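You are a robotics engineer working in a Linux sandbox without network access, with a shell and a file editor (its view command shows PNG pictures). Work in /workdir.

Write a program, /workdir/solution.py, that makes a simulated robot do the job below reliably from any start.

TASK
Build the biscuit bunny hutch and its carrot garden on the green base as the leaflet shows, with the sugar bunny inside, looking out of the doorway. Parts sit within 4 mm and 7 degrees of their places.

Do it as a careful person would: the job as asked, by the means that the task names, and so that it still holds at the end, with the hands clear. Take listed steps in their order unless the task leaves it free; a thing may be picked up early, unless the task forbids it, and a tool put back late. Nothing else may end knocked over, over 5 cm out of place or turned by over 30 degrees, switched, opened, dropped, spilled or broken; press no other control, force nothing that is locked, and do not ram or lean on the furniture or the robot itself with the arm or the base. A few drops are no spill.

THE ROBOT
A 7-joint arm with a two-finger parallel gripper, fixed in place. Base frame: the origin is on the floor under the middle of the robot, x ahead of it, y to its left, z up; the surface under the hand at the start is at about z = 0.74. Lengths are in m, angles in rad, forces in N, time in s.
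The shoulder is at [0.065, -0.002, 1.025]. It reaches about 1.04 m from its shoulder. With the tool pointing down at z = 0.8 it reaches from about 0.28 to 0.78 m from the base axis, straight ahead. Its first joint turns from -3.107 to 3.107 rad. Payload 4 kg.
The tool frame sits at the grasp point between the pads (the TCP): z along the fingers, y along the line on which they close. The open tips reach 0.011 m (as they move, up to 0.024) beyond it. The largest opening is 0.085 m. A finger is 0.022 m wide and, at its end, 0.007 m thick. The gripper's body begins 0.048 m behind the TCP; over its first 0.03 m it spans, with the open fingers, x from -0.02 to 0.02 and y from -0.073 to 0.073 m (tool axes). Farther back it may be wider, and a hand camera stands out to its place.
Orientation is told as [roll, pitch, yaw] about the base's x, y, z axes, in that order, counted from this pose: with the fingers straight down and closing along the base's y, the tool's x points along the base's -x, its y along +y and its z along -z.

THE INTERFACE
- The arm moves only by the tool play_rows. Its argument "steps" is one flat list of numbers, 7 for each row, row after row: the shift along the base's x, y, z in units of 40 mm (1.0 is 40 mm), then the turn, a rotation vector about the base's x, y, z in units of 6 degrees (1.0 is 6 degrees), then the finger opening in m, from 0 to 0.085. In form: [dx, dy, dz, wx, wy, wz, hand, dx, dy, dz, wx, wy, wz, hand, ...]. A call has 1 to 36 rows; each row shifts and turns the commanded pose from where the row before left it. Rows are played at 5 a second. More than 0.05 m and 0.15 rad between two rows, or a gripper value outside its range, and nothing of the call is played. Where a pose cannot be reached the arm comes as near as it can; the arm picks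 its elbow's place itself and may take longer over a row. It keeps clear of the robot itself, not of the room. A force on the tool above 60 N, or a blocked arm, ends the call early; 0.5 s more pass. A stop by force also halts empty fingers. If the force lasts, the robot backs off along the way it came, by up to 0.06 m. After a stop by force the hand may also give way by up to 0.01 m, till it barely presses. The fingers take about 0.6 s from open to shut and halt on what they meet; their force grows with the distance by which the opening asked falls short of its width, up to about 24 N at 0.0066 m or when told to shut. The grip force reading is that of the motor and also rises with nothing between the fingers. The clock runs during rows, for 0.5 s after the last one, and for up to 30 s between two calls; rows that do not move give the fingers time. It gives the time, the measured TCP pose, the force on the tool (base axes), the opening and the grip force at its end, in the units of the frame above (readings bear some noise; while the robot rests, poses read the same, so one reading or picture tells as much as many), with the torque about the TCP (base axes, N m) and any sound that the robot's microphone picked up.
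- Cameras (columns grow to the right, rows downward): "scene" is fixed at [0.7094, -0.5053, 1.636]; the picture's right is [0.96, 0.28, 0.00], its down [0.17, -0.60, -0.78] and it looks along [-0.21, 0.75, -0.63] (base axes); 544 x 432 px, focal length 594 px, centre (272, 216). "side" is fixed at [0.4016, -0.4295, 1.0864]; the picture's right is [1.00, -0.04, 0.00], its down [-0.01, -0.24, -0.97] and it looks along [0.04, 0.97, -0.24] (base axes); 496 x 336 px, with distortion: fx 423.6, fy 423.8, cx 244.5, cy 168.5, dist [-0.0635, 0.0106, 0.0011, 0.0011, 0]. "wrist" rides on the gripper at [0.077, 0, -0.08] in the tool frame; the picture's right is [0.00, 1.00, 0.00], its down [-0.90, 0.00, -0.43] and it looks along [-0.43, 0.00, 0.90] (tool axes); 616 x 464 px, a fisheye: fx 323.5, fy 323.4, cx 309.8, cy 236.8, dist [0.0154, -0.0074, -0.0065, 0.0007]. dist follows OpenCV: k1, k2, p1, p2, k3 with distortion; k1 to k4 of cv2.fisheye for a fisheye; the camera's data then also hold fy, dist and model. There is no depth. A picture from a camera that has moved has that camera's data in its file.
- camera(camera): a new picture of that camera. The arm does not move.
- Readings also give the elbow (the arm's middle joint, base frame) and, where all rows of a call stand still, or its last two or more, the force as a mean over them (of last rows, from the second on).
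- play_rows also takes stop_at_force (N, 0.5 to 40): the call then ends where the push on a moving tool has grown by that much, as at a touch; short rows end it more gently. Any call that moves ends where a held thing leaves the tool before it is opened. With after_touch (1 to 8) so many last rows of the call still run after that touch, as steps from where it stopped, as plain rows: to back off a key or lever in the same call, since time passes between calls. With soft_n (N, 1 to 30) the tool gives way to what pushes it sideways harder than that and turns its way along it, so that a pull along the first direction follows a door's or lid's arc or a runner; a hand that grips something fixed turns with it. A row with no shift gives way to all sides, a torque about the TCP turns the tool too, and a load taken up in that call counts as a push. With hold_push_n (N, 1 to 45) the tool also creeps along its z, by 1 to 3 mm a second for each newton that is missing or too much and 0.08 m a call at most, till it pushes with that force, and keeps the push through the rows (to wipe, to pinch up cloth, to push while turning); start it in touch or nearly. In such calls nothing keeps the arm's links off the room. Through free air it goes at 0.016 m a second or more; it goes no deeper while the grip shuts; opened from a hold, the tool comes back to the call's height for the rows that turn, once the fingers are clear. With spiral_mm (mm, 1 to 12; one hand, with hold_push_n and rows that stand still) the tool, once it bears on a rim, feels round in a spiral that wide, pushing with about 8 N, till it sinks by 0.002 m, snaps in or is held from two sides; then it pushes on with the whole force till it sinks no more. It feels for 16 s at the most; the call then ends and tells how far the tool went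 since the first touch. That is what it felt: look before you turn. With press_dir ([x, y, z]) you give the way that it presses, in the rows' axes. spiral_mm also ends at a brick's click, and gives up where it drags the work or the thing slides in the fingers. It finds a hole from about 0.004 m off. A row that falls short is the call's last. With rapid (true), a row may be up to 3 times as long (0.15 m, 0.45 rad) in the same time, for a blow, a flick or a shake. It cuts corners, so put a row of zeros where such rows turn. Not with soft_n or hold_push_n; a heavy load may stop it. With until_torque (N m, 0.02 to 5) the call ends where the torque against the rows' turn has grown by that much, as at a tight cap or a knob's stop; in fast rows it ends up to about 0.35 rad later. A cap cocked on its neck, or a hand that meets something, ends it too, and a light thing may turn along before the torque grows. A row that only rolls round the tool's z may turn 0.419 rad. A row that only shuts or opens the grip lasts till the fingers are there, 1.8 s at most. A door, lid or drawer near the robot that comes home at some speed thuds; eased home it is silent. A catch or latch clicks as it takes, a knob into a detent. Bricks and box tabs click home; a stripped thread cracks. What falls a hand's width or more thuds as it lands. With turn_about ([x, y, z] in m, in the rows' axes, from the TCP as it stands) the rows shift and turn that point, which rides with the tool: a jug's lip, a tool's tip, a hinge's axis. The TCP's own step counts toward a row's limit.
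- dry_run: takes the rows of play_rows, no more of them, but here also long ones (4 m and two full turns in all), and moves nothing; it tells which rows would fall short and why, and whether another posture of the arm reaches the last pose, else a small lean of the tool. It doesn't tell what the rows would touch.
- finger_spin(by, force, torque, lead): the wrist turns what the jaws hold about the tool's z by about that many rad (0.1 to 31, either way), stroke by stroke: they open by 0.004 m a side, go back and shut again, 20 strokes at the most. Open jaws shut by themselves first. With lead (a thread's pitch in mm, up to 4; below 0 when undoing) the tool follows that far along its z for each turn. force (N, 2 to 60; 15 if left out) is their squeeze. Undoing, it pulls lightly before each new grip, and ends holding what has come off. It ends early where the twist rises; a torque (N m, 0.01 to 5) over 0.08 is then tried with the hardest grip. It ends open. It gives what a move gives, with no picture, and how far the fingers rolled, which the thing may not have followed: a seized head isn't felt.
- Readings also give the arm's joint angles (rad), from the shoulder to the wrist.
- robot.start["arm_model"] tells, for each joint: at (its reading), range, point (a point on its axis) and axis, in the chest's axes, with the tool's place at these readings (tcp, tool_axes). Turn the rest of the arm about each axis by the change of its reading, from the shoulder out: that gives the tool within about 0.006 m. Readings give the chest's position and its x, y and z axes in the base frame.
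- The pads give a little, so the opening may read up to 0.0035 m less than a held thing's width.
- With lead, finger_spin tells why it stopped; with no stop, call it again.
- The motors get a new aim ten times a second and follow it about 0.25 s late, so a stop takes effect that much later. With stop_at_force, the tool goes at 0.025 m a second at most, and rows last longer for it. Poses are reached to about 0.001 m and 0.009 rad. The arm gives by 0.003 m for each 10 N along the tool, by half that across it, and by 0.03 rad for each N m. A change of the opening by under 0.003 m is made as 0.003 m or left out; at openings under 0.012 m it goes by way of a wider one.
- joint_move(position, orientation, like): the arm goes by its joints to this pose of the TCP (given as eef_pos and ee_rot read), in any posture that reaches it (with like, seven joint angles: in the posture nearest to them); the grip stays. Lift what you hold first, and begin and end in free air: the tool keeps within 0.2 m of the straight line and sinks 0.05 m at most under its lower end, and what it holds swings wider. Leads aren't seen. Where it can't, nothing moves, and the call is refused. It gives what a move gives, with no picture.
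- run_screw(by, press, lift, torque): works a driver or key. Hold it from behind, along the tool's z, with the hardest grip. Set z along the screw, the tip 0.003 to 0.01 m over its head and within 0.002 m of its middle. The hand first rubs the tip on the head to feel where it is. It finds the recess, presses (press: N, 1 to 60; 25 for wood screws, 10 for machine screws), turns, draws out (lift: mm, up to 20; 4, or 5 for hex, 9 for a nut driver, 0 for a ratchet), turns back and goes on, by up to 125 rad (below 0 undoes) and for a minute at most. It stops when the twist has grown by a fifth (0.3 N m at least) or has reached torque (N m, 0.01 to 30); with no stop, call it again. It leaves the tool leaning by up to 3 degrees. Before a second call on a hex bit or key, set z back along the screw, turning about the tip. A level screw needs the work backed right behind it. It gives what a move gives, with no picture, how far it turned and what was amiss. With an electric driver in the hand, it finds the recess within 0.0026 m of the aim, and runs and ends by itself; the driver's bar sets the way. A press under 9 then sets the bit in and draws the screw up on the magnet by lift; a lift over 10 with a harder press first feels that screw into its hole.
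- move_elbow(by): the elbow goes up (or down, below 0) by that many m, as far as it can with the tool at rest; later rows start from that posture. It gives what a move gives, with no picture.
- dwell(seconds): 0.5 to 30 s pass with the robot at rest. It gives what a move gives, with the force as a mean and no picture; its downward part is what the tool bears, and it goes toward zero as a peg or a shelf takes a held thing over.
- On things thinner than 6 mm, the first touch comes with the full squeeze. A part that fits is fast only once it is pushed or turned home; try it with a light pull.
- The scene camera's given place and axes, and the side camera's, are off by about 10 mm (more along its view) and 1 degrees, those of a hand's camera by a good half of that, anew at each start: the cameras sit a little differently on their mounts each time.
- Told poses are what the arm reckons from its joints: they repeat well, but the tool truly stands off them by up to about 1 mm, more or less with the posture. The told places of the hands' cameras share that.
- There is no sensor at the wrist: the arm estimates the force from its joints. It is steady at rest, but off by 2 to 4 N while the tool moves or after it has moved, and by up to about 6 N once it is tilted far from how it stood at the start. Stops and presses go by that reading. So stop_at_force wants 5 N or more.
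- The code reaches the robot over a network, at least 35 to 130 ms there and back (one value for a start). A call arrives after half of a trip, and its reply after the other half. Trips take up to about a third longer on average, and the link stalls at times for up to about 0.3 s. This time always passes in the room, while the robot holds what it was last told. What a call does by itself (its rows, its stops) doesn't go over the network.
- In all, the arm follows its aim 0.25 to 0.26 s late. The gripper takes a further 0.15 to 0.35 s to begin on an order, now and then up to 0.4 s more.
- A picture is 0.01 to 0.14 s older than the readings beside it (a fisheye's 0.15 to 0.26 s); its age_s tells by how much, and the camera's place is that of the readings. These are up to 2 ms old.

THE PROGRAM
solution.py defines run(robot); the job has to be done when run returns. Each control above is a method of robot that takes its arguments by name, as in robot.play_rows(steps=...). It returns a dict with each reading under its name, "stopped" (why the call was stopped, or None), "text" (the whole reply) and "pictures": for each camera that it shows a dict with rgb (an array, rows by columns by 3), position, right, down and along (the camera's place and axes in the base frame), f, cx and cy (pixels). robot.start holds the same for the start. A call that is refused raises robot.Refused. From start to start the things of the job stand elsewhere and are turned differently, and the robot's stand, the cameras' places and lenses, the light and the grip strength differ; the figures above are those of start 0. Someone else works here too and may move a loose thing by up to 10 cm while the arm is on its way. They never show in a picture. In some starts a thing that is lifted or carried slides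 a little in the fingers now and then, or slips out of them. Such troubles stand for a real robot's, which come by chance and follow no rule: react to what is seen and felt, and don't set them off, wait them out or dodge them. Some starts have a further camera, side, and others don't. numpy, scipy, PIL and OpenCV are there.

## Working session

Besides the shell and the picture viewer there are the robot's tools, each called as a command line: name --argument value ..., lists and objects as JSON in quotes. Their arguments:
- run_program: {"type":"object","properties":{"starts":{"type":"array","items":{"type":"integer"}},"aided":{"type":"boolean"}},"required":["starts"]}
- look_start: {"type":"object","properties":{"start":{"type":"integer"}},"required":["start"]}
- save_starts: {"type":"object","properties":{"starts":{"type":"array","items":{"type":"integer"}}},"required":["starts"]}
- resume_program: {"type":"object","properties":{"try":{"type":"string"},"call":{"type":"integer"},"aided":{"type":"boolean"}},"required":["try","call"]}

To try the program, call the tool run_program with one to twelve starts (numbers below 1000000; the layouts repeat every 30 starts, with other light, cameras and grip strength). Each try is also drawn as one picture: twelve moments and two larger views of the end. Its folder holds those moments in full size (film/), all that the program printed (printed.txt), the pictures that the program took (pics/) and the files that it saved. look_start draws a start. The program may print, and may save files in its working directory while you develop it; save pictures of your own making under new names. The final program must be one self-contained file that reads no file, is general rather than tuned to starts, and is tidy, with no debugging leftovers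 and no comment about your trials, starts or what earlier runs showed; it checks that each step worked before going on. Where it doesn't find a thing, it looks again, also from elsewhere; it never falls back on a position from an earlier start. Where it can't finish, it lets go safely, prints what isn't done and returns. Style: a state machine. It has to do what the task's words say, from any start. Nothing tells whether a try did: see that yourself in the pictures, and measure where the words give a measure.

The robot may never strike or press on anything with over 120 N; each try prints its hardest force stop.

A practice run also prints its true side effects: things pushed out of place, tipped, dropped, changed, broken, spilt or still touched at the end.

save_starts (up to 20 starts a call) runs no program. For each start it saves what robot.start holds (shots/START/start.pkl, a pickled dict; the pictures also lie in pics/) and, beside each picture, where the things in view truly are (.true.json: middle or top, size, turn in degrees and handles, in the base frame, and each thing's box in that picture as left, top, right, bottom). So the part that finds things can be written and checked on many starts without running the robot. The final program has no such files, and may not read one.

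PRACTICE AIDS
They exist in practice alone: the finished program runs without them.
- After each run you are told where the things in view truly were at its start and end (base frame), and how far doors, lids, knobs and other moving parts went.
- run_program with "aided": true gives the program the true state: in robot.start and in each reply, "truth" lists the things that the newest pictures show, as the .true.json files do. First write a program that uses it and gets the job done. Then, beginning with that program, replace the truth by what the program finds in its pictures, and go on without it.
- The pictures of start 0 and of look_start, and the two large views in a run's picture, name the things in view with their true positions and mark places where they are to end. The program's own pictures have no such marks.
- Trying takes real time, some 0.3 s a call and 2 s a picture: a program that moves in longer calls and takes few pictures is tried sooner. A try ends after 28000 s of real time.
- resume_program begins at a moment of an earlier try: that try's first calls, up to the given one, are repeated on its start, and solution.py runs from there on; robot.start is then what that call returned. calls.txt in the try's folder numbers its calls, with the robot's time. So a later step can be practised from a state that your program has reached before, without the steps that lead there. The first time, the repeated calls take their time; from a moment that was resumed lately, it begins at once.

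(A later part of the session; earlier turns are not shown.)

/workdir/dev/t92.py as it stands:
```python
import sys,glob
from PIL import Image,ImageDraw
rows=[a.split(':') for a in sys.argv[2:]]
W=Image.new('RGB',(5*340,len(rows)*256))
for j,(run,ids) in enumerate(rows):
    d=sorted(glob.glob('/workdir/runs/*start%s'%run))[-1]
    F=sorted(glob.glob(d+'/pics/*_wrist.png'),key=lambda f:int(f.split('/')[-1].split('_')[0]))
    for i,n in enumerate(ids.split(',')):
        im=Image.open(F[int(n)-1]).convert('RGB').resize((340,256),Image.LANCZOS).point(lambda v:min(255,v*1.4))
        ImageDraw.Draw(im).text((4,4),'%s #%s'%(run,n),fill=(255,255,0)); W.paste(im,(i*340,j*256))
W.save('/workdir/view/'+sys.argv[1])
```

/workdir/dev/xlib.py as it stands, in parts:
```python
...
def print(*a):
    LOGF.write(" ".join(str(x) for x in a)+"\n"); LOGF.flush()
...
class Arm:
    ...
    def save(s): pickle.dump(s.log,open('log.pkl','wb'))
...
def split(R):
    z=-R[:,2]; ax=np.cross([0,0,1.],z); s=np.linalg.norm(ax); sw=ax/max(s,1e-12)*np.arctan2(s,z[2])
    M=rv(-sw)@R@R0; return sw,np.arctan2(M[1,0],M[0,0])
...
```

```bash
cd /workdir && cat src/i_job.py
```

```text
# ---------------------------------------------------------------------------------------------
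# The job
# ---------------------------------------------------------------------------------------------

# The points of the table (mm from the base) that a survey looks at, with the camera's bearing, slant and distance
OVERVIEWS = [(40, -60, 0, 25, 330), (-160, -70, 0, 25, 330), (-20, 0, 0, 10, 200), (300, -70, 0, 25, 330),
             (320, -40, -90, 15, 330), (120, -150, -90, 20, 330), (30, 0, -90, 0, 220), (-200, -120, -90, 15, 330),
             (-230, -70, 180, 25, 330), (0, 0, 180, 35, 220), (0, -100, 180, 25, 330), (270, -70, 180, 25, 330)]
WALL_RACK_SPOT = (-0.235, -0.03, 0.04)
# Where a part is tried in turn, in mm along and across its slot; one try is well aside, to feel the rim's height
PROBES = [(0, 0), (1.4, 0), (-1.4, 0), (0, 1.2), (0, -1.2), (0, 4), (0, 0), (2.8, 0), (-2.8, 0), (1.2, 1.2),
          (-1.2, -1.2), (4.3, 0), (-4.3, 0), (0, 2.4), (0, -2.4), (6, 0), (-6, 0), (1.2, -1.2), (-1.2, 1.2), (0, 0)]
# How far (mm) the foot of a panel that tips is set over, from one try to the next
NUDGES = (1, -2, 1.5, -1)
# How low a part may hang in the fingers unnoticed, and how much deeper than on the rim it goes in a slot at least
SAG, RIM = 8.5 * MM, 7 * MM
# A panel that the fingers press thinner than this is likely to be spoilt
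CRUSHED = 3.9 * MM
# The force (N) that counts as a touch, and the number of setbacks that the job puts up with
TOUCH, PATIENCE = 7, 32


class Job:
    """The state machine. Each state is a method that does its work and returns the next state.

    part: the part in work; place: where it belongs; target: where it goes next; origin: where it came from
    stance: how the hand stands at it; grasp: how it is held, while it is
    spots: where a missing part may be; doubts: parts that may be off their places
    shorts, leans: how far the part stopped short, and how it tipped, at each try to put it
    """

    def __init__(self, robot):
        self.robot, self.arm = robot, Arm(robot)
        self.scene = self.white = self.mount = None
        self.part = self.place = self.target = self.origin = self.stance = self.grasp = None
        self.spots, self.doubts, self.shorts, self.leans = [], [], [], []
        self.setbacks, self.searches, self.reviewed = 0, 0, False

    def run(self):
        """Goes from state to state. A move that fails, or pictures that yield no fit, lead to recover."""
        state = self.find_base
        while state is not None:
            _state(self, state)  #DEV
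            try:
                state = state()
            except (Interrupted, self.robot.Refused, ValueError) as trouble:
                if isinstance(trouble, Dropped):
                    self.lose()
                state = self.setback(trouble, self.recover)

    def setback(self, reason, state):
        """Counts something that went wrong, and passes on to a state while patience lasts."""
        _note("   SETBACK", str(reason)[:120])  #DEV
        self.setbacks += 1
        if self.setbacks <= PATIENCE:
            return state
        if self.setbacks == PATIENCE + 1:
            print(f"Giving up: {reason}.")
        return self.give_up if self.setbacks <= PATIENCE + 5 else self.report

    # ---- Moving and looking

    @property
    def load(self):
        """The part in the fingers, if any."""
        return None if self.grasp is None else self.part

    def go(self, goal, opening=None):
        """Goes to a pose by a clear way. The fingers narrow before they set out, and widen once there."""
        arm = self.arm
        if opening is not None and opening < arm.opening:
            arm.set_opening(opening)
        if arm.is_contorted:
            self.untwist()
        self.travel(goal, arm.roll)
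        if opening is not None and opening > arm.opening:
            arm.set_opening(opening)

    def untwist(self):
        """Takes the hand high over the table, and there brings the arm back to its usual posture."""
        arm = self.arm
        bearing = np.clip(bearing_of(arm.T), 0.2, 1.2)
        high = lookout(bearing)
        if arm.T[2, 3] < high[2, 3] - 0.05:
            self.travel(shift(*high[:3, 3]) @ turn(z=heading(arm.T @ DOWN) - arm.roll / 3) @ DOWN, None)
        arm.straighten(raised(lookout(bearing + aside), rise) for rise in (0, 0.1) for aside in (0, -0.5, 0.4))

    def travel(self, goal, roll):
        """Plans a way and follows it. With a part in the fingers it makes no detour toward the table's edge."""
        arm, scene, detours = self.arm, self.scene, (DETOUR, DETOUR)
        shapes = [(fingers(max(arm.opening, arm.gap)), pose()), (WRIST, pose())]
        if self.load:
            shapes.append((self.part.kind.shape, inverse(self.grasp.T)))
            ends = [self.part.kind.centre(inverse(scene.base) @ T @ inverse(self.grasp.T)) for T in (arm.T, goal)]
            detours = [np.clip(end[1] - BRINK, 0, DETOUR) for end in ends]
        way = plan_way(arm.T, roll, goal, shapes, scene.obstacles(self.load) if scene else [], detours)
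        if way is None:
            raise Interrupted("there is no clear way")
        arm.follow(way)

    def look(self):
        """A view from where the hand is."""
        picture, hand = self.arm.snap()
        if self.load:
            self.part.T = self.arm.T @ inverse(self.grasp.T)
            hand.append(self.part.thing)
        view = View(picture, self.white, hand)
        if self.mount is not None:
            view.T = view.told @ self.mount
        _seen(self, view)  #DEV
        return view

    def look_from(self, poses):
        """The views from those of the poses that exist."""
        views = []
        for T in poses:
            if T is not None:
                self.go(T, None if self.load else WIDE_OPEN)
                views.append(self.look())
        return views

    def look_closely(self, point, angles=(90, -30, 210), nearest=0.17):
        """Views of a point, looking toward these angles from the base's x; from all round if none are given."""
        bearings = [heading(self.scene.base) + angle * DEG for angle in angles]
        return self.look_from(plan_view(self.scene, point, [bearing], self.arm.roll, nearest) for bearing in bearings)

    def look_across(self):
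        """A view of the part from the side, across the way that the camera sees it from the stance."""
        across = np.arctan2(*self.stance.held[1::-1, 1])
        return self.look_from([plan_view(self.scene, self.part.centre, (across, across + np.pi), self.arm.roll)])

    def overviews(self, spots):
        """Poses that look at spots of the table; each setback shifts them a little, for a fresh look."""
        base, aside = self.scene.base, 0.02 * min(self.setbacks, 1) * ray_toward(2.4 * self.setbacks, np.pi / 2)
        return [plan_overview(self.scene, carry(base, (u * MM, v * MM, 16 * MM)) + aside, heading(base) + bearing * DEG,
                              slant * DEG, distance * MM) for u, v, bearing, slant, distance in spots]

    # ---- Finding things

    def find_base(self):
        """Gets a rough place from the fixed camera, or else from above, and makes sure of it from close by."""
        middle = np.array([0.4, 0.1])
        view = View(self.robot.camera(camera="scene")["pictures"]["scene"])
        score, base = spot_base(view, middle, 0.75, 5 * MM)
        if score < 0.2 or self.setbacks % 2:
            self.go(lookout((1.1, 0.4, 1.7, -0.3)[self.setbacks // 2 % 4]))
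            score, base = spot_base(self.look(), middle, 0.75, 5 * MM)
        if score > 0.2:
            self.scene = Scene(base)
            for view in self.look_from(self.overviews(OVERVIEWS[:1])):
                score, base = spot_base(view, base[:3, 3], 0.25, 3 * MM)
                if score > 0.3:
                    self.scene = Scene(base)
                    return self.survey
        return self.setback("the base is not to be seen", self.find_base)

    def survey(self):
        """Looks over the whole table, and closely where a part was lost, and finds all that is on it."""
        scene = self.scene
        views = self.look_from(self.overviews(OVERVIEWS))
        views += self.look_closely(carry(scene.base, WALL_RACK_SPOT), [90], 0.26)
        for spot in self.spots[:1] + self.spots[1:][-1:]:
            views += self.look_closely(spot, nearest=0.24)
        if self.mount is None:
            self.white = np.median([view.white for view in views], 0)
            for view in views:
                view.balance(self.white)
            scene.base, self.mount = calibrate(scene.base, views)
        else:
            scene.find_base_again(views)
        scene.take_stock(views, self.load)
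        _stock(self, views)  #DEV
        if self.load:
            return self.carry_over
        if any(scene.missing().values()) and self.searches < 2:
            self.searches += 1
            return self.setback("not all parts are to be seen", self.survey)
        self.doubts = scene.doubtful(views)
        return self.choose

    def choose(self):
        """Picks the next place in the leaflet's order, and the part for it."""
        scene = self.scene
        if self.doubts:
            self.part = self.doubts.pop()
            return self.inspect
        step = next((step for step in STEPS if not all(map(scene.part_at, step))), None)
        if not self.reviewed and (step is None or (step is ROOF_STEP and not any(map(scene.part_at, step)))):
            return self.review
        if step is None:
            return self.leave
        parts = [part for part in scene.parts if part.kind is step[0].kind and part.place is None and not part.is_stuck]
        if not parts:
            return self.setback(f"there is no {step[0].kind.name} to be had", self.survey)
        places = [place for place in step if not scene.part_at(place)]
        self.part, self.place, self.stance = best_pair(scene, parts, places)
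        return self.locate

    def locate(self):
        """Looks at the part from close by, from all round if it has to be seen in full."""
        part, scene = self.part, self.scene
        in_full = part.kind is BUNNIES or part.is_askew or self.stance is None
        part.views = self.look_closely(part.centre) if in_full else self.look_across()
        if not scene.confirm(part):
            scene.refuted[part.kind].append(part.centre)
            self.spots.append(part.centre)
            return self.setback(f"the {part.kind.name} is not where it was", self.survey)
        if self.place is None:
            return self.approach
        if scene.is_in_place(part, self.place):
            part.place, self.reviewed = self.place, False
            return self.choose
        above = scene.lying_over(self.place)
        if above:
            self.part, self.place, self.stance = above, None, None
            return self.locate
        return self.approach

    def approach(self):
        """Brings the fingers over the part and looks at it once more."""
        part, scene = self.part, self.scene
        stance, self.target = plan_route(scene, part, self.place)
        if stance is None:
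            other = self.place and in_the_way(scene, part, self.place)
            if other:
                self.part, self.place, self.stance = other, None, None
                return self.locate
            part.is_stuck = True
            self.spots.append(part.centre)
            return self.setback(f"the {part.kind.name} cannot be taken", self.choose)
        _plan(self, stance)  #DEV
        self.go(stance.clear, stance.opening)
        part.views.append(self.look())
        before = part.T
        if not scene.confirm(part) and not part.was_doubted:
            part.was_doubted, self.stance = True, None
            return self.locate
        self.stance = stance = stance.moved(part.T @ inverse(before))
        if not self.arm.is_at(stance.clear, 15 * MM, 12 * DEG) or stance.crowding(scene.obstacles(part)) == np.inf:
            return self.setback("the fingers have no room", self.approach)
        return self.pick

    # ---- Handling parts

    def holds(self):
        """Whether the fingers have stopped on the part. Under the lightest squeeze that doesn't show."""
        arm, grasp = self.arm, self.stance.grasp
        stopped = arm.grip > 2 or arm.gap > arm.opening + 0.6 * MM or grasp.squeeze < MM
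        return stopped and arm.gap < grasp.width + 3 * MM

    def lose(self):
        """Forgets the part that was held; it has to be found anew, most likely below the hand."""
        if self.load:
            self.scene.parts.remove(self.part)
            self.spots, self.searches = [np.r_[self.arm.T[:2, 3], TABLE + 20 * MM]], 0
        self.grasp = None

    def tighten(self):
        """Shuts the fingers that stand around the part."""
        arm, stance = self.arm, self.stance
        if stance.lean:
            arm.set_opening(stance.grasp.width + SLACK + stance.leeway)
            arm.settle(arm.T @ inverse(stance.loose) @ stance.held)
        arm.set_opening(stance.grasp.width - stance.grasp.squeeze)
        if self.part.kind in PANEL_KINDS and arm.grip > 2 and arm.gap < CRUSHED:
            print(f"The fingers have crushed the {self.part.kind.name} to {arm.gap / MM:.1f} mm; it may be broken.")
        _note("   gap %.1f grip %.1f" % (arm.gap / MM, arm.grip))  #DEV

    def loosen(self):
        """Opens the fingers just enough to free the part."""
        arm, stance = self.arm, self.stance
        self.grasp = None
        arm.set_opening(stance.grasp.width + SLACK)
        if stance.lean:
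            arm.settle(arm.T @ inverse(stance.held) @ stance.loose)
        arm.set_opening(stance.opening)

    def withdraw(self):
        """Draws the open fingers back, the way that they would come."""
        arm, stance = self.arm, self.stance
        arm.follow(line(arm.T, within_reach(arm.T @ inverse(stance.loose) @ stance.clear), 8 * MM))

    def pick(self):
        """Takes the part, and lifts it; a panel that leans in a slot is first set upright."""
        arm, stance, part = self.arm, self.stance, self.part
        arm.settle(stance.clear)
        if arm.feel(line(stance.clear, stance.loose, 6 * MM), TOUCH + 1):
            arm.follow(line(arm.T, stance.clear, 10 * MM))
            part.bumps.append(stance.loose[:3, 2])
            self.stance = None
            return self.setback("the fingers met something", self.locate)
        arm.settle(stance.loose)
        self.tighten()
        if not self.holds():
            self.loosen()
            self.withdraw()
            return self.setback("the fingers did not get the part", self.survey)
        self.grasp, part.place, self.spots, self.shorts, self.leans = stance.grasp, None, [], [], []
        slotted = is_slotted(part.kind, stance.T)
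        T = leaned_in_slot(stance.T, 0) if slotted else stance.T
        self.origin = Place("where it was", part.kind, (0, 0, 0), 10 * slotted, inverse(self.scene.base) @ T)
        if slotted and abs(lean_of(stance.T)) > 2.5 * DEG:
            stance = stance.moved(T @ inverse(stance.T))
            arm.follow(line(arm.T, stance.held, 3 * MM))
        arm.follow(line(arm.T, stance.lifted(30 * MM), 5 * MM))
        return self.carry_over

    def carry_over(self):
        """Takes the part over its target, and sees whether the base is still where it was."""
        scene, part, target = self.scene, self.part, self.target
        stance = Stop(scene, part, target).stance(self.grasp)[0]
        if stance is None:
            return self.setback("the part cannot be put in as it is held", self.put_back)
        self.go(stance.lifted(target.depth + 16 * MM))
        if not self.holds():
            return self.setback("the part is lost", self.recover)
        before = scene.base
        if target in PLACES + SPARE_SLOTS and not scene.confirm_base([self.look()], part):
            return self.setback("the base has moved", self.survey)
        self.stance = stance.moved(scene.base @ inverse(before))
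        return self.put

    def lower(self, entry, bottom):
        """Goes down by feel; tells by how much a touch stopped the part short of its place."""
        arm = self.arm
        arm.settle(entry, self.grasp.T)
        touched = arm.feel(line(entry, raised(bottom, -MM), 3 * MM), TOUCH)
        _note("   put", touched, _r(np.r_[(arm.T[:3, 3] - self.stance.held[:3, 3]) @ self.stance.T[:3, :3], 0, 0, 0])[:3])  #DEV
        return arm.T[2, 3] - bottom[2, 3] if touched else 0.0

    def put(self):
        """Lowers the part. If it stops short it is tried a little aside.

        It may also have slid down in the fingers: then it is in where it goes a good deal deeper than elsewhere.
        """
        arm, stance, target, shorts = self.arm, self.stance, self.target, self.shorts
        was_in = len(shorts) > 1 and shorts[-1] == max(shorts) > min(shorts) + RIM
        along_slot, across_slot = np.multiply(PROBES[np.argmin(shorts) if was_in else len(shorts)], MM)
        aside = shift(*carry(turn(z=heading(stance.T)), (along_slot, across_slot, 0)))
        short = self.lower(aside @ stance.lifted(arm.T[2, 3] - stance.held[2, 3]), aside @ stance.held)
        shorts.append(short)
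        is_in = short < (SAG if len(shorts) == 1 else max(SAG / 2, max(shorts) - RIM))
        if is_in or not (target.depth or target in PLACES) or (target is self.origin and len(shorts) > 5):
            return self.release
        arm.follow(line(arm.T, aside @ stance.lifted(short + target.depth + 3 * MM), 6 * MM))
        if len(shorts) % 5 or target is self.origin:
            return self.put
        return self.setback("the part does not go in", self.carry_over if len(shorts) < len(PROBES) else self.put_back)

    def put_back(self):
        """Takes the part back to where it came from or, if it can't go there, sets it down where it is."""
        arm = self.arm
        if self.target is not self.origin:
            self.target, self.shorts = self.origin, []
            return self.carry_over
        arm.feel(line(arm.T, raised(arm.T, TABLE - arm.T[2, 3]), 4 * MM), TOUCH)
        self.loosen()
        self.withdraw()
        self.scene.parts.remove(self.part)
        return self.setback("the part had to be set down", self.survey)

    def release(self):
        """Frees the part. The fingers stay around a panel till it is seen to stand by itself."""
        part, scene, target = self.part, self.scene, self.target
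        part.T = raised(self.stance.T, scene.goal(target)[2, 3] - self.stance.T[2, 3])
        part.place, self.reviewed = target if target in PLACES else None, False
        self.loosen()
        if part.kind in PANEL_KINDS and target.depth and len(self.leans) < len(NUDGES):
            part.views = [self.look()]
            if scene.confirm(part, IN_PLACE) and abs(lean_of(part.T)) > 2 * DEG:
                self.leans.append(lean_of(part.T))
                return self.reseat
        self.withdraw()
        scene.stages = [] if part.place else scene.stages + [target]
        return self.check if part.place else self.setback(f"the {part.kind.name} is not yet in its place", self.choose)

    def reseat(self):
        """Takes a panel that tips again, and sets its foot over a little within the slot."""
        arm, stance = self.arm, self.stance
        self.tighten()
        self.grasp, self.part.place = stance.grasp, None
        seated = shift(*stance.T[:3, 1] * np.sign(self.leans[0]) * NUDGES[len(self.leans) - 1] * MM) @ arm.T
        arm.follow([raised(arm.T, 3 * MM)])
        self.lower(raised(seated, 3 * MM), seated)
        return self.release

    # ---- Checking

    def check(self):
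        """Makes sure that the part just put stands in its place; thoroughly, if it stopped short on the way in."""
        part, scene = self.part, self.scene
        if max(self.shorts) > SAG / 2:
            return self.inspect
        part.views = [self.look()]
        if part.kind is BUNNIES:
            part.views += self.look_closely(part.centre, [90])
        elif part.place in ON_HUTCH:
            part.views += self.look_closely(part.centre, [180 if part.place.T[0, 2] > 0 else 0])
        return self.choose if scene.confirm(part, IN_PLACE) and scene.is_in_place(part, part.place) else self.inspect

    def inspect(self):
        """Looks from all round at a part that seems to be off its place. If it is, it has to be put again."""
        part, scene = self.part, self.scene
        part.views = self.look_closely(part.centre)
        scene.confirm_base(part.views)
        seen = scene.examine(part)
        if seen and scene.is_in_place(part, part.place):
            return self.choose
        name, part.place = part.place.name, None
        return self.setback(f"{name} is off its place", self.choose if seen else self.survey)

    def review(self):
        """Looks all round what has been built, before the roof closes it in and when it is finished."""
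        scene = self.scene
        views = self.look_closely(carry(scene.base, (0, 0, 0.05)), (90, 10, 170), 0.22)
        if not scene.confirm_base(views):
            return self.setback("the base has moved", self.survey)
        self.doubts, self.reviewed = scene.doubtful(views), True
        return self.choose

    # ---- Endings

    def recover(self):
        """After a move that ended early: backs off upward, and takes the job up again."""
        arm = self.arm
        if self.load and not self.holds():
            self.lose()
        if not self.load and arm.gap > arm.opening + 0.6 * MM:
            arm.set_opening(arm.gap + RELEASE_ROOM)
        arm.back_off(0.04, 2 * TOUCH)
        if self.mount is None:
            return self.find_base
        return self.carry_over if self.load else self.survey

    def give_up(self):
        return self.put_back if self.load else self.leave

    def leave(self):
        """Takes the hand well away from the work."""
        if self.scene is not None:
            away = shift(*carry(self.scene.base, (0, -0.2, 0.26)))
            self.go(within_reach(away @ turn(z=heading(self.arm.T @ DOWN)) @ DOWN))
        return self.report

    def report(self):
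        missing = [place.name for place in PLACES if self.scene is None or self.scene.part_at(place) is None]
        print("Not in place: " + ", ".join(missing) if missing else "The hutch and its garden are built.")


def run(robot):
    Job(robot).run()
```

```bash
cd /workdir && export OMP_NUM_THREADS=1 && python - <<'E'
import glob
F=sorted(glob.glob('runs/060_start362/pics/*_wrist.png'),key=lambda f:int(f.split('/')[-1].split('_')[0]))
print([(i+1,f.split('/')[-1][:4]) for i,f in enumerate(F[:45])])
E
awk '$4=="camera"{n++; if(n<45) printf "%d:call%d ", n,$1}' runs/060_start362/calls.txt; python dev/t92.py f362.png 362:27,28,29,30,31 362:32,33,34,35,36 362:37,38,39,40,41
```

```text
[(1, '000_'), (2, '003_'), (3, '006_'), (4, '008_'), (5, '011_'), (6, '013_'), (7, '016_'), (8, '018_'), (9, '021_'), (10, '023_'), (11, '026_'), (12, '028_'), (13, '031_'), (14, '033_'), (15, '037_'), (16, '040_'), (17, '042_'), (18, '045_'), (19, '049_'), (20, '063_'), (21, '072_'), (22, '076_'), (23, '078_'), (24, '084_'), (25, '096_'), (26, '104_'), (27, '106_'), (28, '111_'), (29, '113_'), (30, '116_'), (31, '118_'), (32, '121_'), (33, '123_'), (34, '126_'), (35, '148_'), (36, '150_'), (37, '152_'), (38, '155_'), (39, '157_'), (40, '159_'), (41, '161_'), (42, '163_'), (43, '166_'), (44, '168_'), (45, '170_')]
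1:call1 2:call3 3:call5 4:call7 5:call9 6:call11 7:call13 8:call15 9:call17 10:call19 11:call21 12:call23 13:call25 14:call27 15:call30 16:call32 17:call34 18:call36 19:call39 20:call50 21:call58 22:call61 23:call63 24:call67 25:call78 26:call85 27:call87 28:call91 29:call93 30:call95 31:call97 32:call99 33:call101 34:call104 35:call123 36:call125 37:call127 38:call129 39:call131 40:call133 41:call135 42:call137 43:call139 44:call141 
```

View /workdir/view/f362.png

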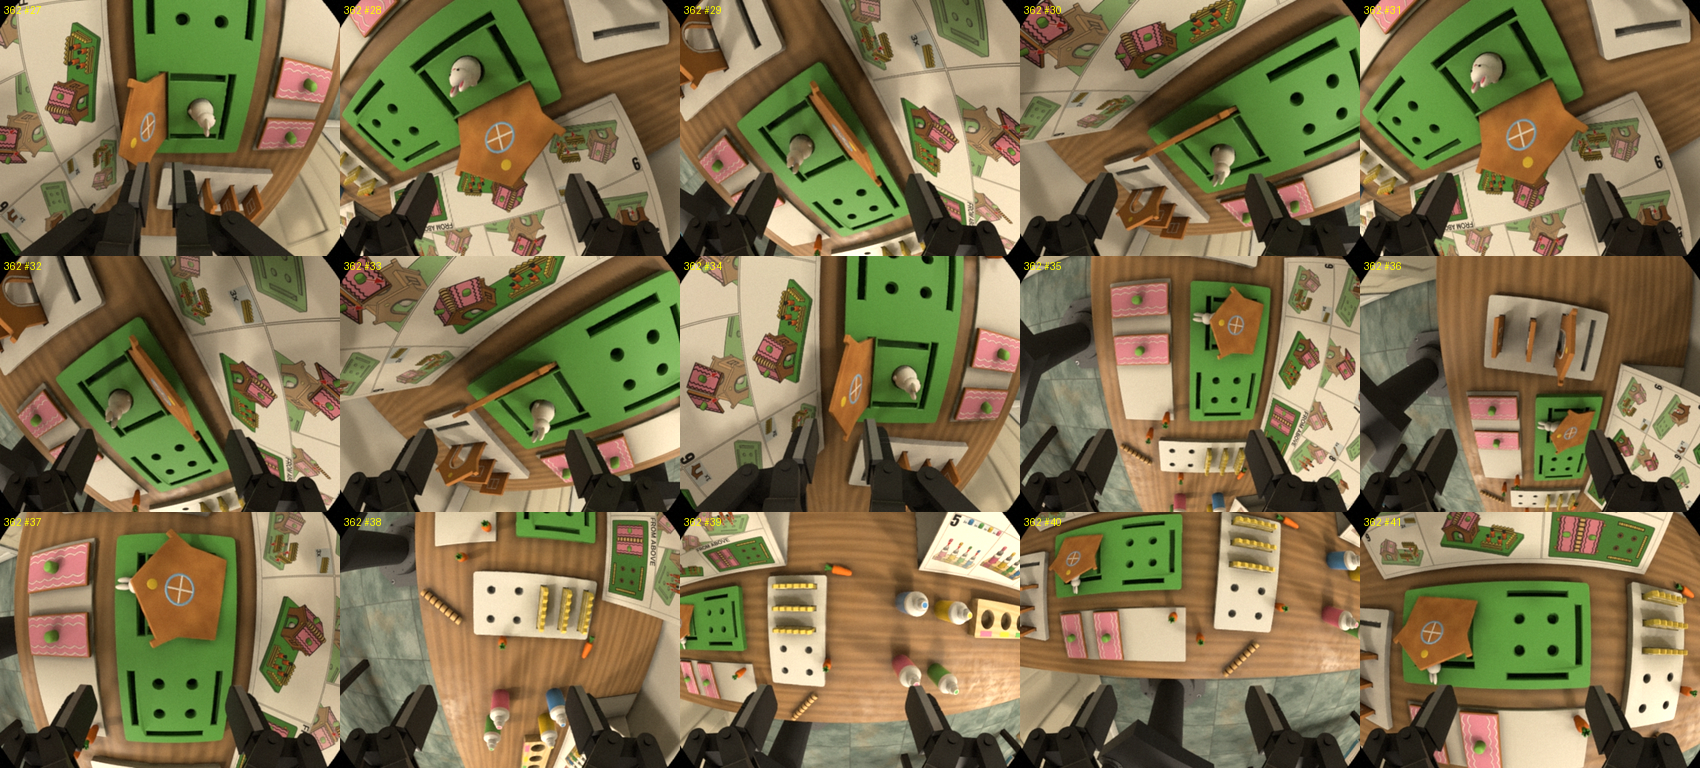

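```bash
cd /workdir && export OMP_NUM_THREADS=1 && python - <<'E'
from PIL import Image,ImageDraw
d='runs/060_start362/pics/'
ids=['084','096','104','111','116','123']
W=Image.new('RGB',(3*616,2*464))
for i,n in enumerate(ids):
    im=Image.open(d+n+'_wrist.png').convert('RGB').point(lambda v:min(255,v*1.4))
    ImageDraw.Draw(im).text((4,4),n,fill=(255,255,0)); W.paste(im,(i%3*616,i//3*464))
W.save('view/f362b.png')
E
ls runs/060_start362/film; cat dev/wrap.py; cat src/f_arm.py
```

```text
00_0s.png
01_48s.png
02_142s.png
03_232s.png
04_400s.png
05_690s.png
06_981s.png
07_1313s.png
08_1658s.png
09_2044s.png
10_2529s.png
11_3103s.png


import pickle as _pickle, time as _time, traceback as _tb
_run = run
_LOG = open("dev.txt", "w")
_SNAPS = []
_LIMIT = 99
class _Stop(Exception): pass
np.set_printoptions(linewidth=200, precision=1, suppress=True)
def _note(*a):
    _LOG.write(" ".join(str(x) for x in a) + "\n"); _LOG.flush()
def _r(v): return (np.asarray(v) / MM_DEG).round(1) + 0.0
def _snap(job):
    sc = job.scene
    return dict(call=len(PROXY.calls), state=_state.now, white=job.white, mount=job.mount, tool=job.arm.T, gap=job.arm.gap, grasp=job.grasp and job.grasp.T,
                base=sc and sc.base, part=sc and job.part in sc.parts and sc.parts.index(job.part), place=job.place and PLACES.index(job.place) if job.place in PLACES else None,
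                parts=sc and [(p.kind.name, p.T, PLACES.index(p.place) if p.place in PLACES else None) for p in sc.parts],
                fixtures=sc and [([k.shape for k in FIXTURE_KINDS].index(s), T) for s, T in sc.fixtures])
def _state(job, state):
    _state.now, _state.job = state.__name__, job
    if _state.now == "pick": _FAULT.arm(job)
    if _state.now == "choose" and sum(p.place is not None for p in job.scene.parts) >= _LIMIT: raise _Stop()
    _SNAPS.append(dict(_snap(job), what="state"))
    _note("%s %s [%d] t%.0f cpu%.0f" % (state.__name__, job.part.kind.name if job.part and state.__name__ == "locate" else "", len(PROXY.calls), PROXY.time, _time.process_time()))
def _true(part, T=None):
    T = part.T if T is None else T
    ts = [t for t in PROXY.truth or [] if t["name"] == part.kind.name]
    if not ts: return ""
    c = part.kind.centre(T); t = min(ts, key=lambda t: length(c - t["centre"]))
    half = 360 if part.kind is BUNNIES else 180
    dy = 0 if part.kind is CARROTS else (heading(T) / DEG - t["yaw"] + half / 2) % half - half / 2
    return "err %s y%.0f t%.0f/%d" % (((c - t["centre"]) / MM).round(0) + 0.0, dy, tilt(T) / DEG, t["tilt"])
def _seen(job, view):
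    _SNAPS.append(dict(_snap(job), what="view"))
    if job.load: _note("     held", _true(job.part))
def _off(sc, part, place, goal, angle):
    d = (part.centre - part.kind.centre(goal)) @ sc.base[:3, :3]
    if length(d) < 0.02: _note("   off %s" % place.name, _r(np.r_[d, angle, 0, 0])[:4])
def _plan(job, a):
    b, c = Stop(job.scene, job.part, job.target).stance(a.grasp)
    _note("   plan %.1f+%.1f to %s slant %.0f/%.0f lean %.1f/%.1f open %.0f roll %.1f/%.1f" % (a.cost, c, job.target.name, 180 - tilt(a.held) / DEG, 180 - tilt(b.held) / DEG, a.lean / DEG, b.lean / DEG, a.opening / MM, posture(a.held)[2], posture(b.held)[2]))
def _confirmed(scene, part, T, share, last):
    _note("   fit %s %.2f %.2f" % (part.kind.name[-6:], share, last), _r(offset(part.T, T)), _true(part, T), "face %.1f" % face_evidence(T[None], part.views)[0] if part.kind is BUNNIES else "")
def _stock(job, views):
    sc = job.scene; truth = PROXY.all
    s = "   stock fix %s" % "".join(str(sum(sh is k.shape for sh, _ in sc.fixtures)) for k in FIXTURE_KINDS)
    for k in PART_KINDS:
        ps = [p for p in sc.parts if p.kind is k]; ts = [t for t in truth.get(k.name, [])]
        s += " %s:%s" % (k.name[-4:], ",".join("%.0f" % (min(length(p.centre - t["centre"]) for t in ts) / MM) if ts else "?" for p in ps if p.place is None))
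    _note(s, "door", [round(float(DOORWAY_GABLES.telltale(p.T, views)), 2) for p in sc.parts if p.kind in PANEL_KINDS[:2]])
_DROP = {}
class _Fault:
    """Practice only: opens the fingers in mid-carry to exercise the recovery."""
    rng = at = None; count = 0
    def arm(s, job):
        if s.rng is None: s.rng = np.random.default_rng(int(abs(job.mount[:3, 3]).sum() * 1e9) + _DROP.get("seed", 0))
        p = _DROP.get(job.part.kind.name.split()[-1], 0)
        s.at = s.rng.random() if s.rng.random() < p and s.count < _DROP.get("most", 3) and job.target in PLACES and not getattr(s, "just", False) else None
        s.just = s.at is not None
    def rows(s, kw):
        job = getattr(_state, "job", None)
        if s.at is None or _state.now != "carry_over" or not job.load: return False
        rows = np.reshape(kw["steps"], (-1, 7)).copy(); i = int(s.at * max(len(rows) - 3, 1))
        rows[i:, 6] = min(job.grasp.width + .007, .085); rows = np.vstack([rows[:i + 3], [[0] * 6 + [rows[-1, 6]]] * 3])
        kw["steps"] = rows.ravel().tolist(); s.at = None; s.count += 1
        _note("   FORCED", job.part.kind.name, i); return True
_FAULT = _Fault()
class _Proxy:
    def __init__(s, robot):
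        s.robot, s.start, s.Refused, s.calls = robot, robot.start, robot.Refused, []
        s.truth, s.time, s.all = robot.start.get("truth"), 0, {}
    def __getattr__(s, name):
        def call(**kw):
            forced = name == "play_rows" and _FAULT.rows(kw)
            try: reply = getattr(s.robot, name)(**kw)
            except s.robot.Refused as e:
                s.calls.append((name, kw, e.args)); _note("REFUSED", name, e); raise
            if forced: reply = dict(reply, stopped="forced: the held thing left the tool")
            slim = dict(reply); slim["pictures"] = {c: {k: v for k, v in p.items() if k != "rgb"} for c, p in (reply.get("pictures") or {}).items()}
            s.calls.append((name, kw, slim)); s.time = reply.get("time", s.time)
            if name == "camera" and reply.get("truth"):
                s.truth = reply["truth"]
                for t in s.truth: s.all.setdefault(t["name"], []).append(t); s.all[t["name"]] = s.all[t["name"]][-60:]
            text = reply.get("text", "")
            if name != "dry_run" and reply.get("stopped") and ("stop_at_force" not in kw or "left" in reply["stopped"]): _note("     STOP", len(s.calls), reply["stopped"][:140])
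            elif name != "dry_run" and reply.get("stopped"): _note("     stop", reply["stopped"][:60])
            for l in text.split("\n"):
                if "sound" in l or "heard" in l: _note("     SOUND", l[:120])
            return reply
        return call
def run(robot):
    global PROXY
    PROXY = _Proxy(robot)
    try: _run(PROXY)
    except _Stop: pass
    except Exception:
        _note(_tb.format_exc()); raise
    finally:
        _pickle.dump(dict(start=robot.start, calls=PROXY.calls, snaps=_SNAPS), open("calls.pkl", "wb"))


# ---------------------------------------------------------------------------------------------
# The arm
# ---------------------------------------------------------------------------------------------

SHOULDER = np.array([0.06, 0.0, 1.025])
UPPER_ARM, FOREARM, HAND = 0.4208, 0.3143, 0.3095
NEAREST, FARTHEST = 0.33, 0.729
DOWN = pose(np.diag([-1.0, 1.0, -1.0]))
CAMERA = shift(0.077, 0, -0.08) @ turn(y=-25.4 * DEG) @ turn(z=90 * DEG)


def wrist_of(T):
    return T[:3, 3] - HAND * T[:3, 2]


def posture(T):
    """With the elbow up: the wrist's distance from the shoulder, its bend and its roll."""
    to, axis = wrist_of(T) - SHOULDER, T[:3, 2]
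    span, hinge = length(to), unit([-to[1], to[0], 0])
    dip = np.arccos(np.clip((span ** 2 + FOREARM ** 2 - UPPER_ARM ** 2) / (2 * span * FOREARM), -1, 1))
    forearm = carry(turn(*hinge * dip), to / span)
    joint = np.cross(forearm, axis)
    side = 1.0 if joint @ hinge >= 0 else -1.0
    x, y = side * joint @ T[:3, :2]
    return span, side * np.arctan2(length(joint), forearm @ axis), np.arctan2(x, -y)


def reachable(T):
    span, bend, roll = posture(T)
    return NEAREST - 0.01 < span < FARTHEST + 0.002 and abs(bend) < 2.0 and abs(roll) < 2.85


def within_reach(T, pivot=None):
    """T, leaned about a point (its own origin if none) by as little as brings it within reach."""
    pivot = T[:3, 3] if pivot is None else pivot
    hand, arm = wrist_of(T) - pivot, SHOULDER - pivot
    a, b, span = length(hand), length(arm), length(hand - arm)
    angles = [np.arccos(np.clip((a * a + b * b - s * s) / (2 * a * b), -1, 1))
              for s in (span, np.clip(span, NEAREST, FARTHEST))]
    return turned_about(T, pivot, unit(np.cross(hand, arm)) * (angles[0] - angles[1]))


def leaned(T, pivot, most):
    """T, leaned sideways about a point till it is just within reach; None if that takes too much."""
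    angles = np.linspace(-most, most, 81)
    angles = angles[np.argsort(np.abs(angles))]
    turns = angles[:, None] * unit(np.cross(T[:3, 1], UP))
    wrists = pivot + Rotation.from_rotvec(turns).apply(wrist_of(T) - pivot)
    near = np.flatnonzero(np.linalg.norm(wrists - SHOULDER, axis=1) <= FARTHEST)
    return turned_about(T, pivot, turns[near[0]]) if len(near) else None


def raised(T, height):
    return shift(z=height) @ T


def lookout(bearing):
    """A pose high over the table."""
    return turn(z=bearing) @ shift(0.44, 0, TABLE + 0.4) @ turn(z=-60 * DEG) @ DOWN


def looking_at(point, ray, bearing, distance):
    """The tool pose, turned toward a bearing, whose camera sees a point along a ray."""
    T = turn(z=bearing) @ DOWN
    T = turn(*rotation_vector(T @ CAMERA @ upright_on(ray @ (T @ CAMERA)[:3, :3]) @ inverse(T @ CAMERA))) @ T
    T[:3, 3] = point - carry(T @ CAMERA, (0, 0, distance))
    return within_reach(T, point)


def ray_toward(bearing, slant):
    """The direction that is slanted from straight down toward a bearing."""
    return np.array([np.sin(slant) * np.cos(bearing), np.sin(slant) * np.sin(bearing), -np.cos(slant)])


def line(A, B, stride, swing=0.12):
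    """Poses from A (left out) straight to B, at most a stride and a swing apart."""
    travel, spin = B[:3, 3] - A[:3, 3], rotation_vector(B @ inverse(A))
    n = max(1, int(np.ceil(max(length(travel) / stride, length(spin) / swing))))
    return [pose((turn(*spin * i / n) @ A)[:3, :3], A[:3, 3] + travel * i / n) for i in range(1, n + 1)]


def bearing_of(T):
    return float(np.arctan2(*(wrist_of(T) - SHOULDER)[1::-1]))


def sweep_to(A, B, roll=None, pace=(0, 1), stride=0.035):
    """Poses from A to B that turn the wrist, now at this roll, the way that its range allows.

    With no roll given it takes the shorter way. The turn is made between the two shares of the travel in pace.
    """
    leans = [upright_on(-T[:3, 2]) for T in (A, B)]
    yaws = [heading(inverse(lean) @ T @ DOWN) for lean, T in zip(leans, (A, B))]
    wanted = 0.0 if roll is None else posture(B)[2] - roll + wrap(bearing_of(B) - bearing_of(A))
    spin = wanted + wrap(yaws[1] - yaws[0] - wanted)
    first, last = (rotation_vector(lean) for lean in leans)
    travel, poses = B[:3, 3] - A[:3, 3], []
    for start, end, before, after in ((0, pace[0], 0, 0), (*pace, 0, 1), (pace[1], 1, 1, 1)):
        swing = (abs(spin) + length(last - first)) * (after - before)
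        n = int(np.ceil(max(length(travel) * (end - start) / stride, swing / 0.13, after - before)))
        for gone, turned in np.linspace((start, before), (end, after), n + 1)[1:]:
            poses.append(shift(*A[:3, 3] + travel * gone) @ turn(*first + (last - first) * turned)
                         @ turn(z=yaws[0] + spin * turned) @ DOWN)
    return poses


class Interrupted(Exception):
    """A move ended early."""


class Dropped(Interrupted):
    """What the fingers held has slipped out."""


class Arm:
    """The robot's controls in terms of tool poses. misses: how many moves in a row have fallen short."""

    def __init__(self, robot):
        self.robot, self.misses = robot, 0
        self.read(robot.start)
        self.opening = min(self.gap, WIDE_OPEN)

    def read(self, reply):
        self.T = pose(Rotation.from_euler("xyz", reply["ee_rot"]).as_matrix(), reply["eef_pos"]) @ DOWN
        self.gap, self.grip = reply["finger_gap"], reply["grip_force"]
        self.waist, _, _, _, self.twist, self.bend, self.roll = reply["joint angles"]

    @property
    def is_contorted(self):
        """Whether the joints stand far from the posture that the plans reckon with."""
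        flipped = abs(self.twist) > 2 or (self.bend < -0.9 and posture(self.T)[1] > 0)
        return flipped or abs(self.waist - bearing_of(self.T)) > 1.6 or self.misses > 1

    def rows(self, poses):
        rows, last = [], self.T
        for goal in poses:
            for T in line(last, goal, 0.045, 0.145):
                rows.append([*(T[:3, 3] - last[:3, 3]) / 0.04, *rotation_vector(T @ inverse(last)) / (6 * DEG),
                             self.opening])
                last = T
        return np.array(rows)

    def play(self, poses, **options):
        """Goes through the poses; tells why it stopped early, if it did."""
        rows = self.rows(poses)
        for i in range(0, len(rows), 36):
            reply = self.robot.play_rows(steps=rows[i:i + 36].ravel().tolist(), **options)
            self.read(reply)
            if reply["stopped"] and "left the tool" in reply["stopped"]:
                raise Dropped(reply["stopped"])
            if reply["stopped"]:
                return reply["stopped"]
        return None

    def follow(self, poses):
        """Goes through the poses and comes to rest at the last."""
        stopped = self.play([*poses, poses[-1]])
        self.misses = 0 if stopped or self.is_at(poses[-1], 6 * MM, 3 * DEG) else self.misses + 1
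        if stopped or self.misses:
            raise Interrupted(stopped or "the arm fell short")

    def is_at(self, T, distance, angle):
        miss = offset(self.T, T)
        return length(miss[:3]) < distance and length(miss[3:]) < angle

    def settle(self, T, grasp=pose()):
        """Goes straight to a pose nearby, as exactly as the arm can; with a grasp, it minds the held part's foot."""
        foot = inverse(grasp)[:3, 3]
        for _ in range(3):
            if length(carry(T, foot) - carry(self.T, foot)) > 0.35 * MM or not self.is_at(T, MM, 0.3 * DEG):
                self.follow(line(self.T, T, 15 * MM))

    def feel(self, poses, force):
        """Goes slowly through the poses; tells whether a touch ended the move."""
        return bool(self.play(poses, stop_at_force=force))

    def back_off(self, height, force):
        """Goes up by feel, and eases the wrist if it is rolled to its end."""
        easing = turn(z=self.roll - np.clip(self.roll, -2.85, 2.85))
        self.feel(line(self.T, within_reach(raised(self.T, height)) @ easing, 5 * MM), force)

    def straighten(self, goals):
        """Goes by the joints, in free air, to the first of these upright poses that it can take with the elbow up."""
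        for T in goals:
            angles = Rotation.from_matrix((T @ DOWN)[:3, :3]).as_euler("xyz")
            like = [bearing_of(T), 0.2, 0.0, 1.3, 0.0, 1.6, float(posture(T)[2])]
            try:
                self.read(self.robot.joint_move(position=T[:3, 3].tolist(), orientation=angles.tolist(), like=like))
            except self.robot.Refused:
                continue
            self.misses = 0
            return
        raise Interrupted("the arm finds no way to its usual posture")

    def set_opening(self, opening):
        self.opening = float(np.clip(opening, 0, WIDE_OPEN))
        self.play([self.T] * 4)

    def snap(self):
        """A wrist picture, and the fingers as they stand in it."""
        return self.robot.camera(camera="wrist")["pictures"]["wrist"], [(fingers(self.gap), self.T)]
```

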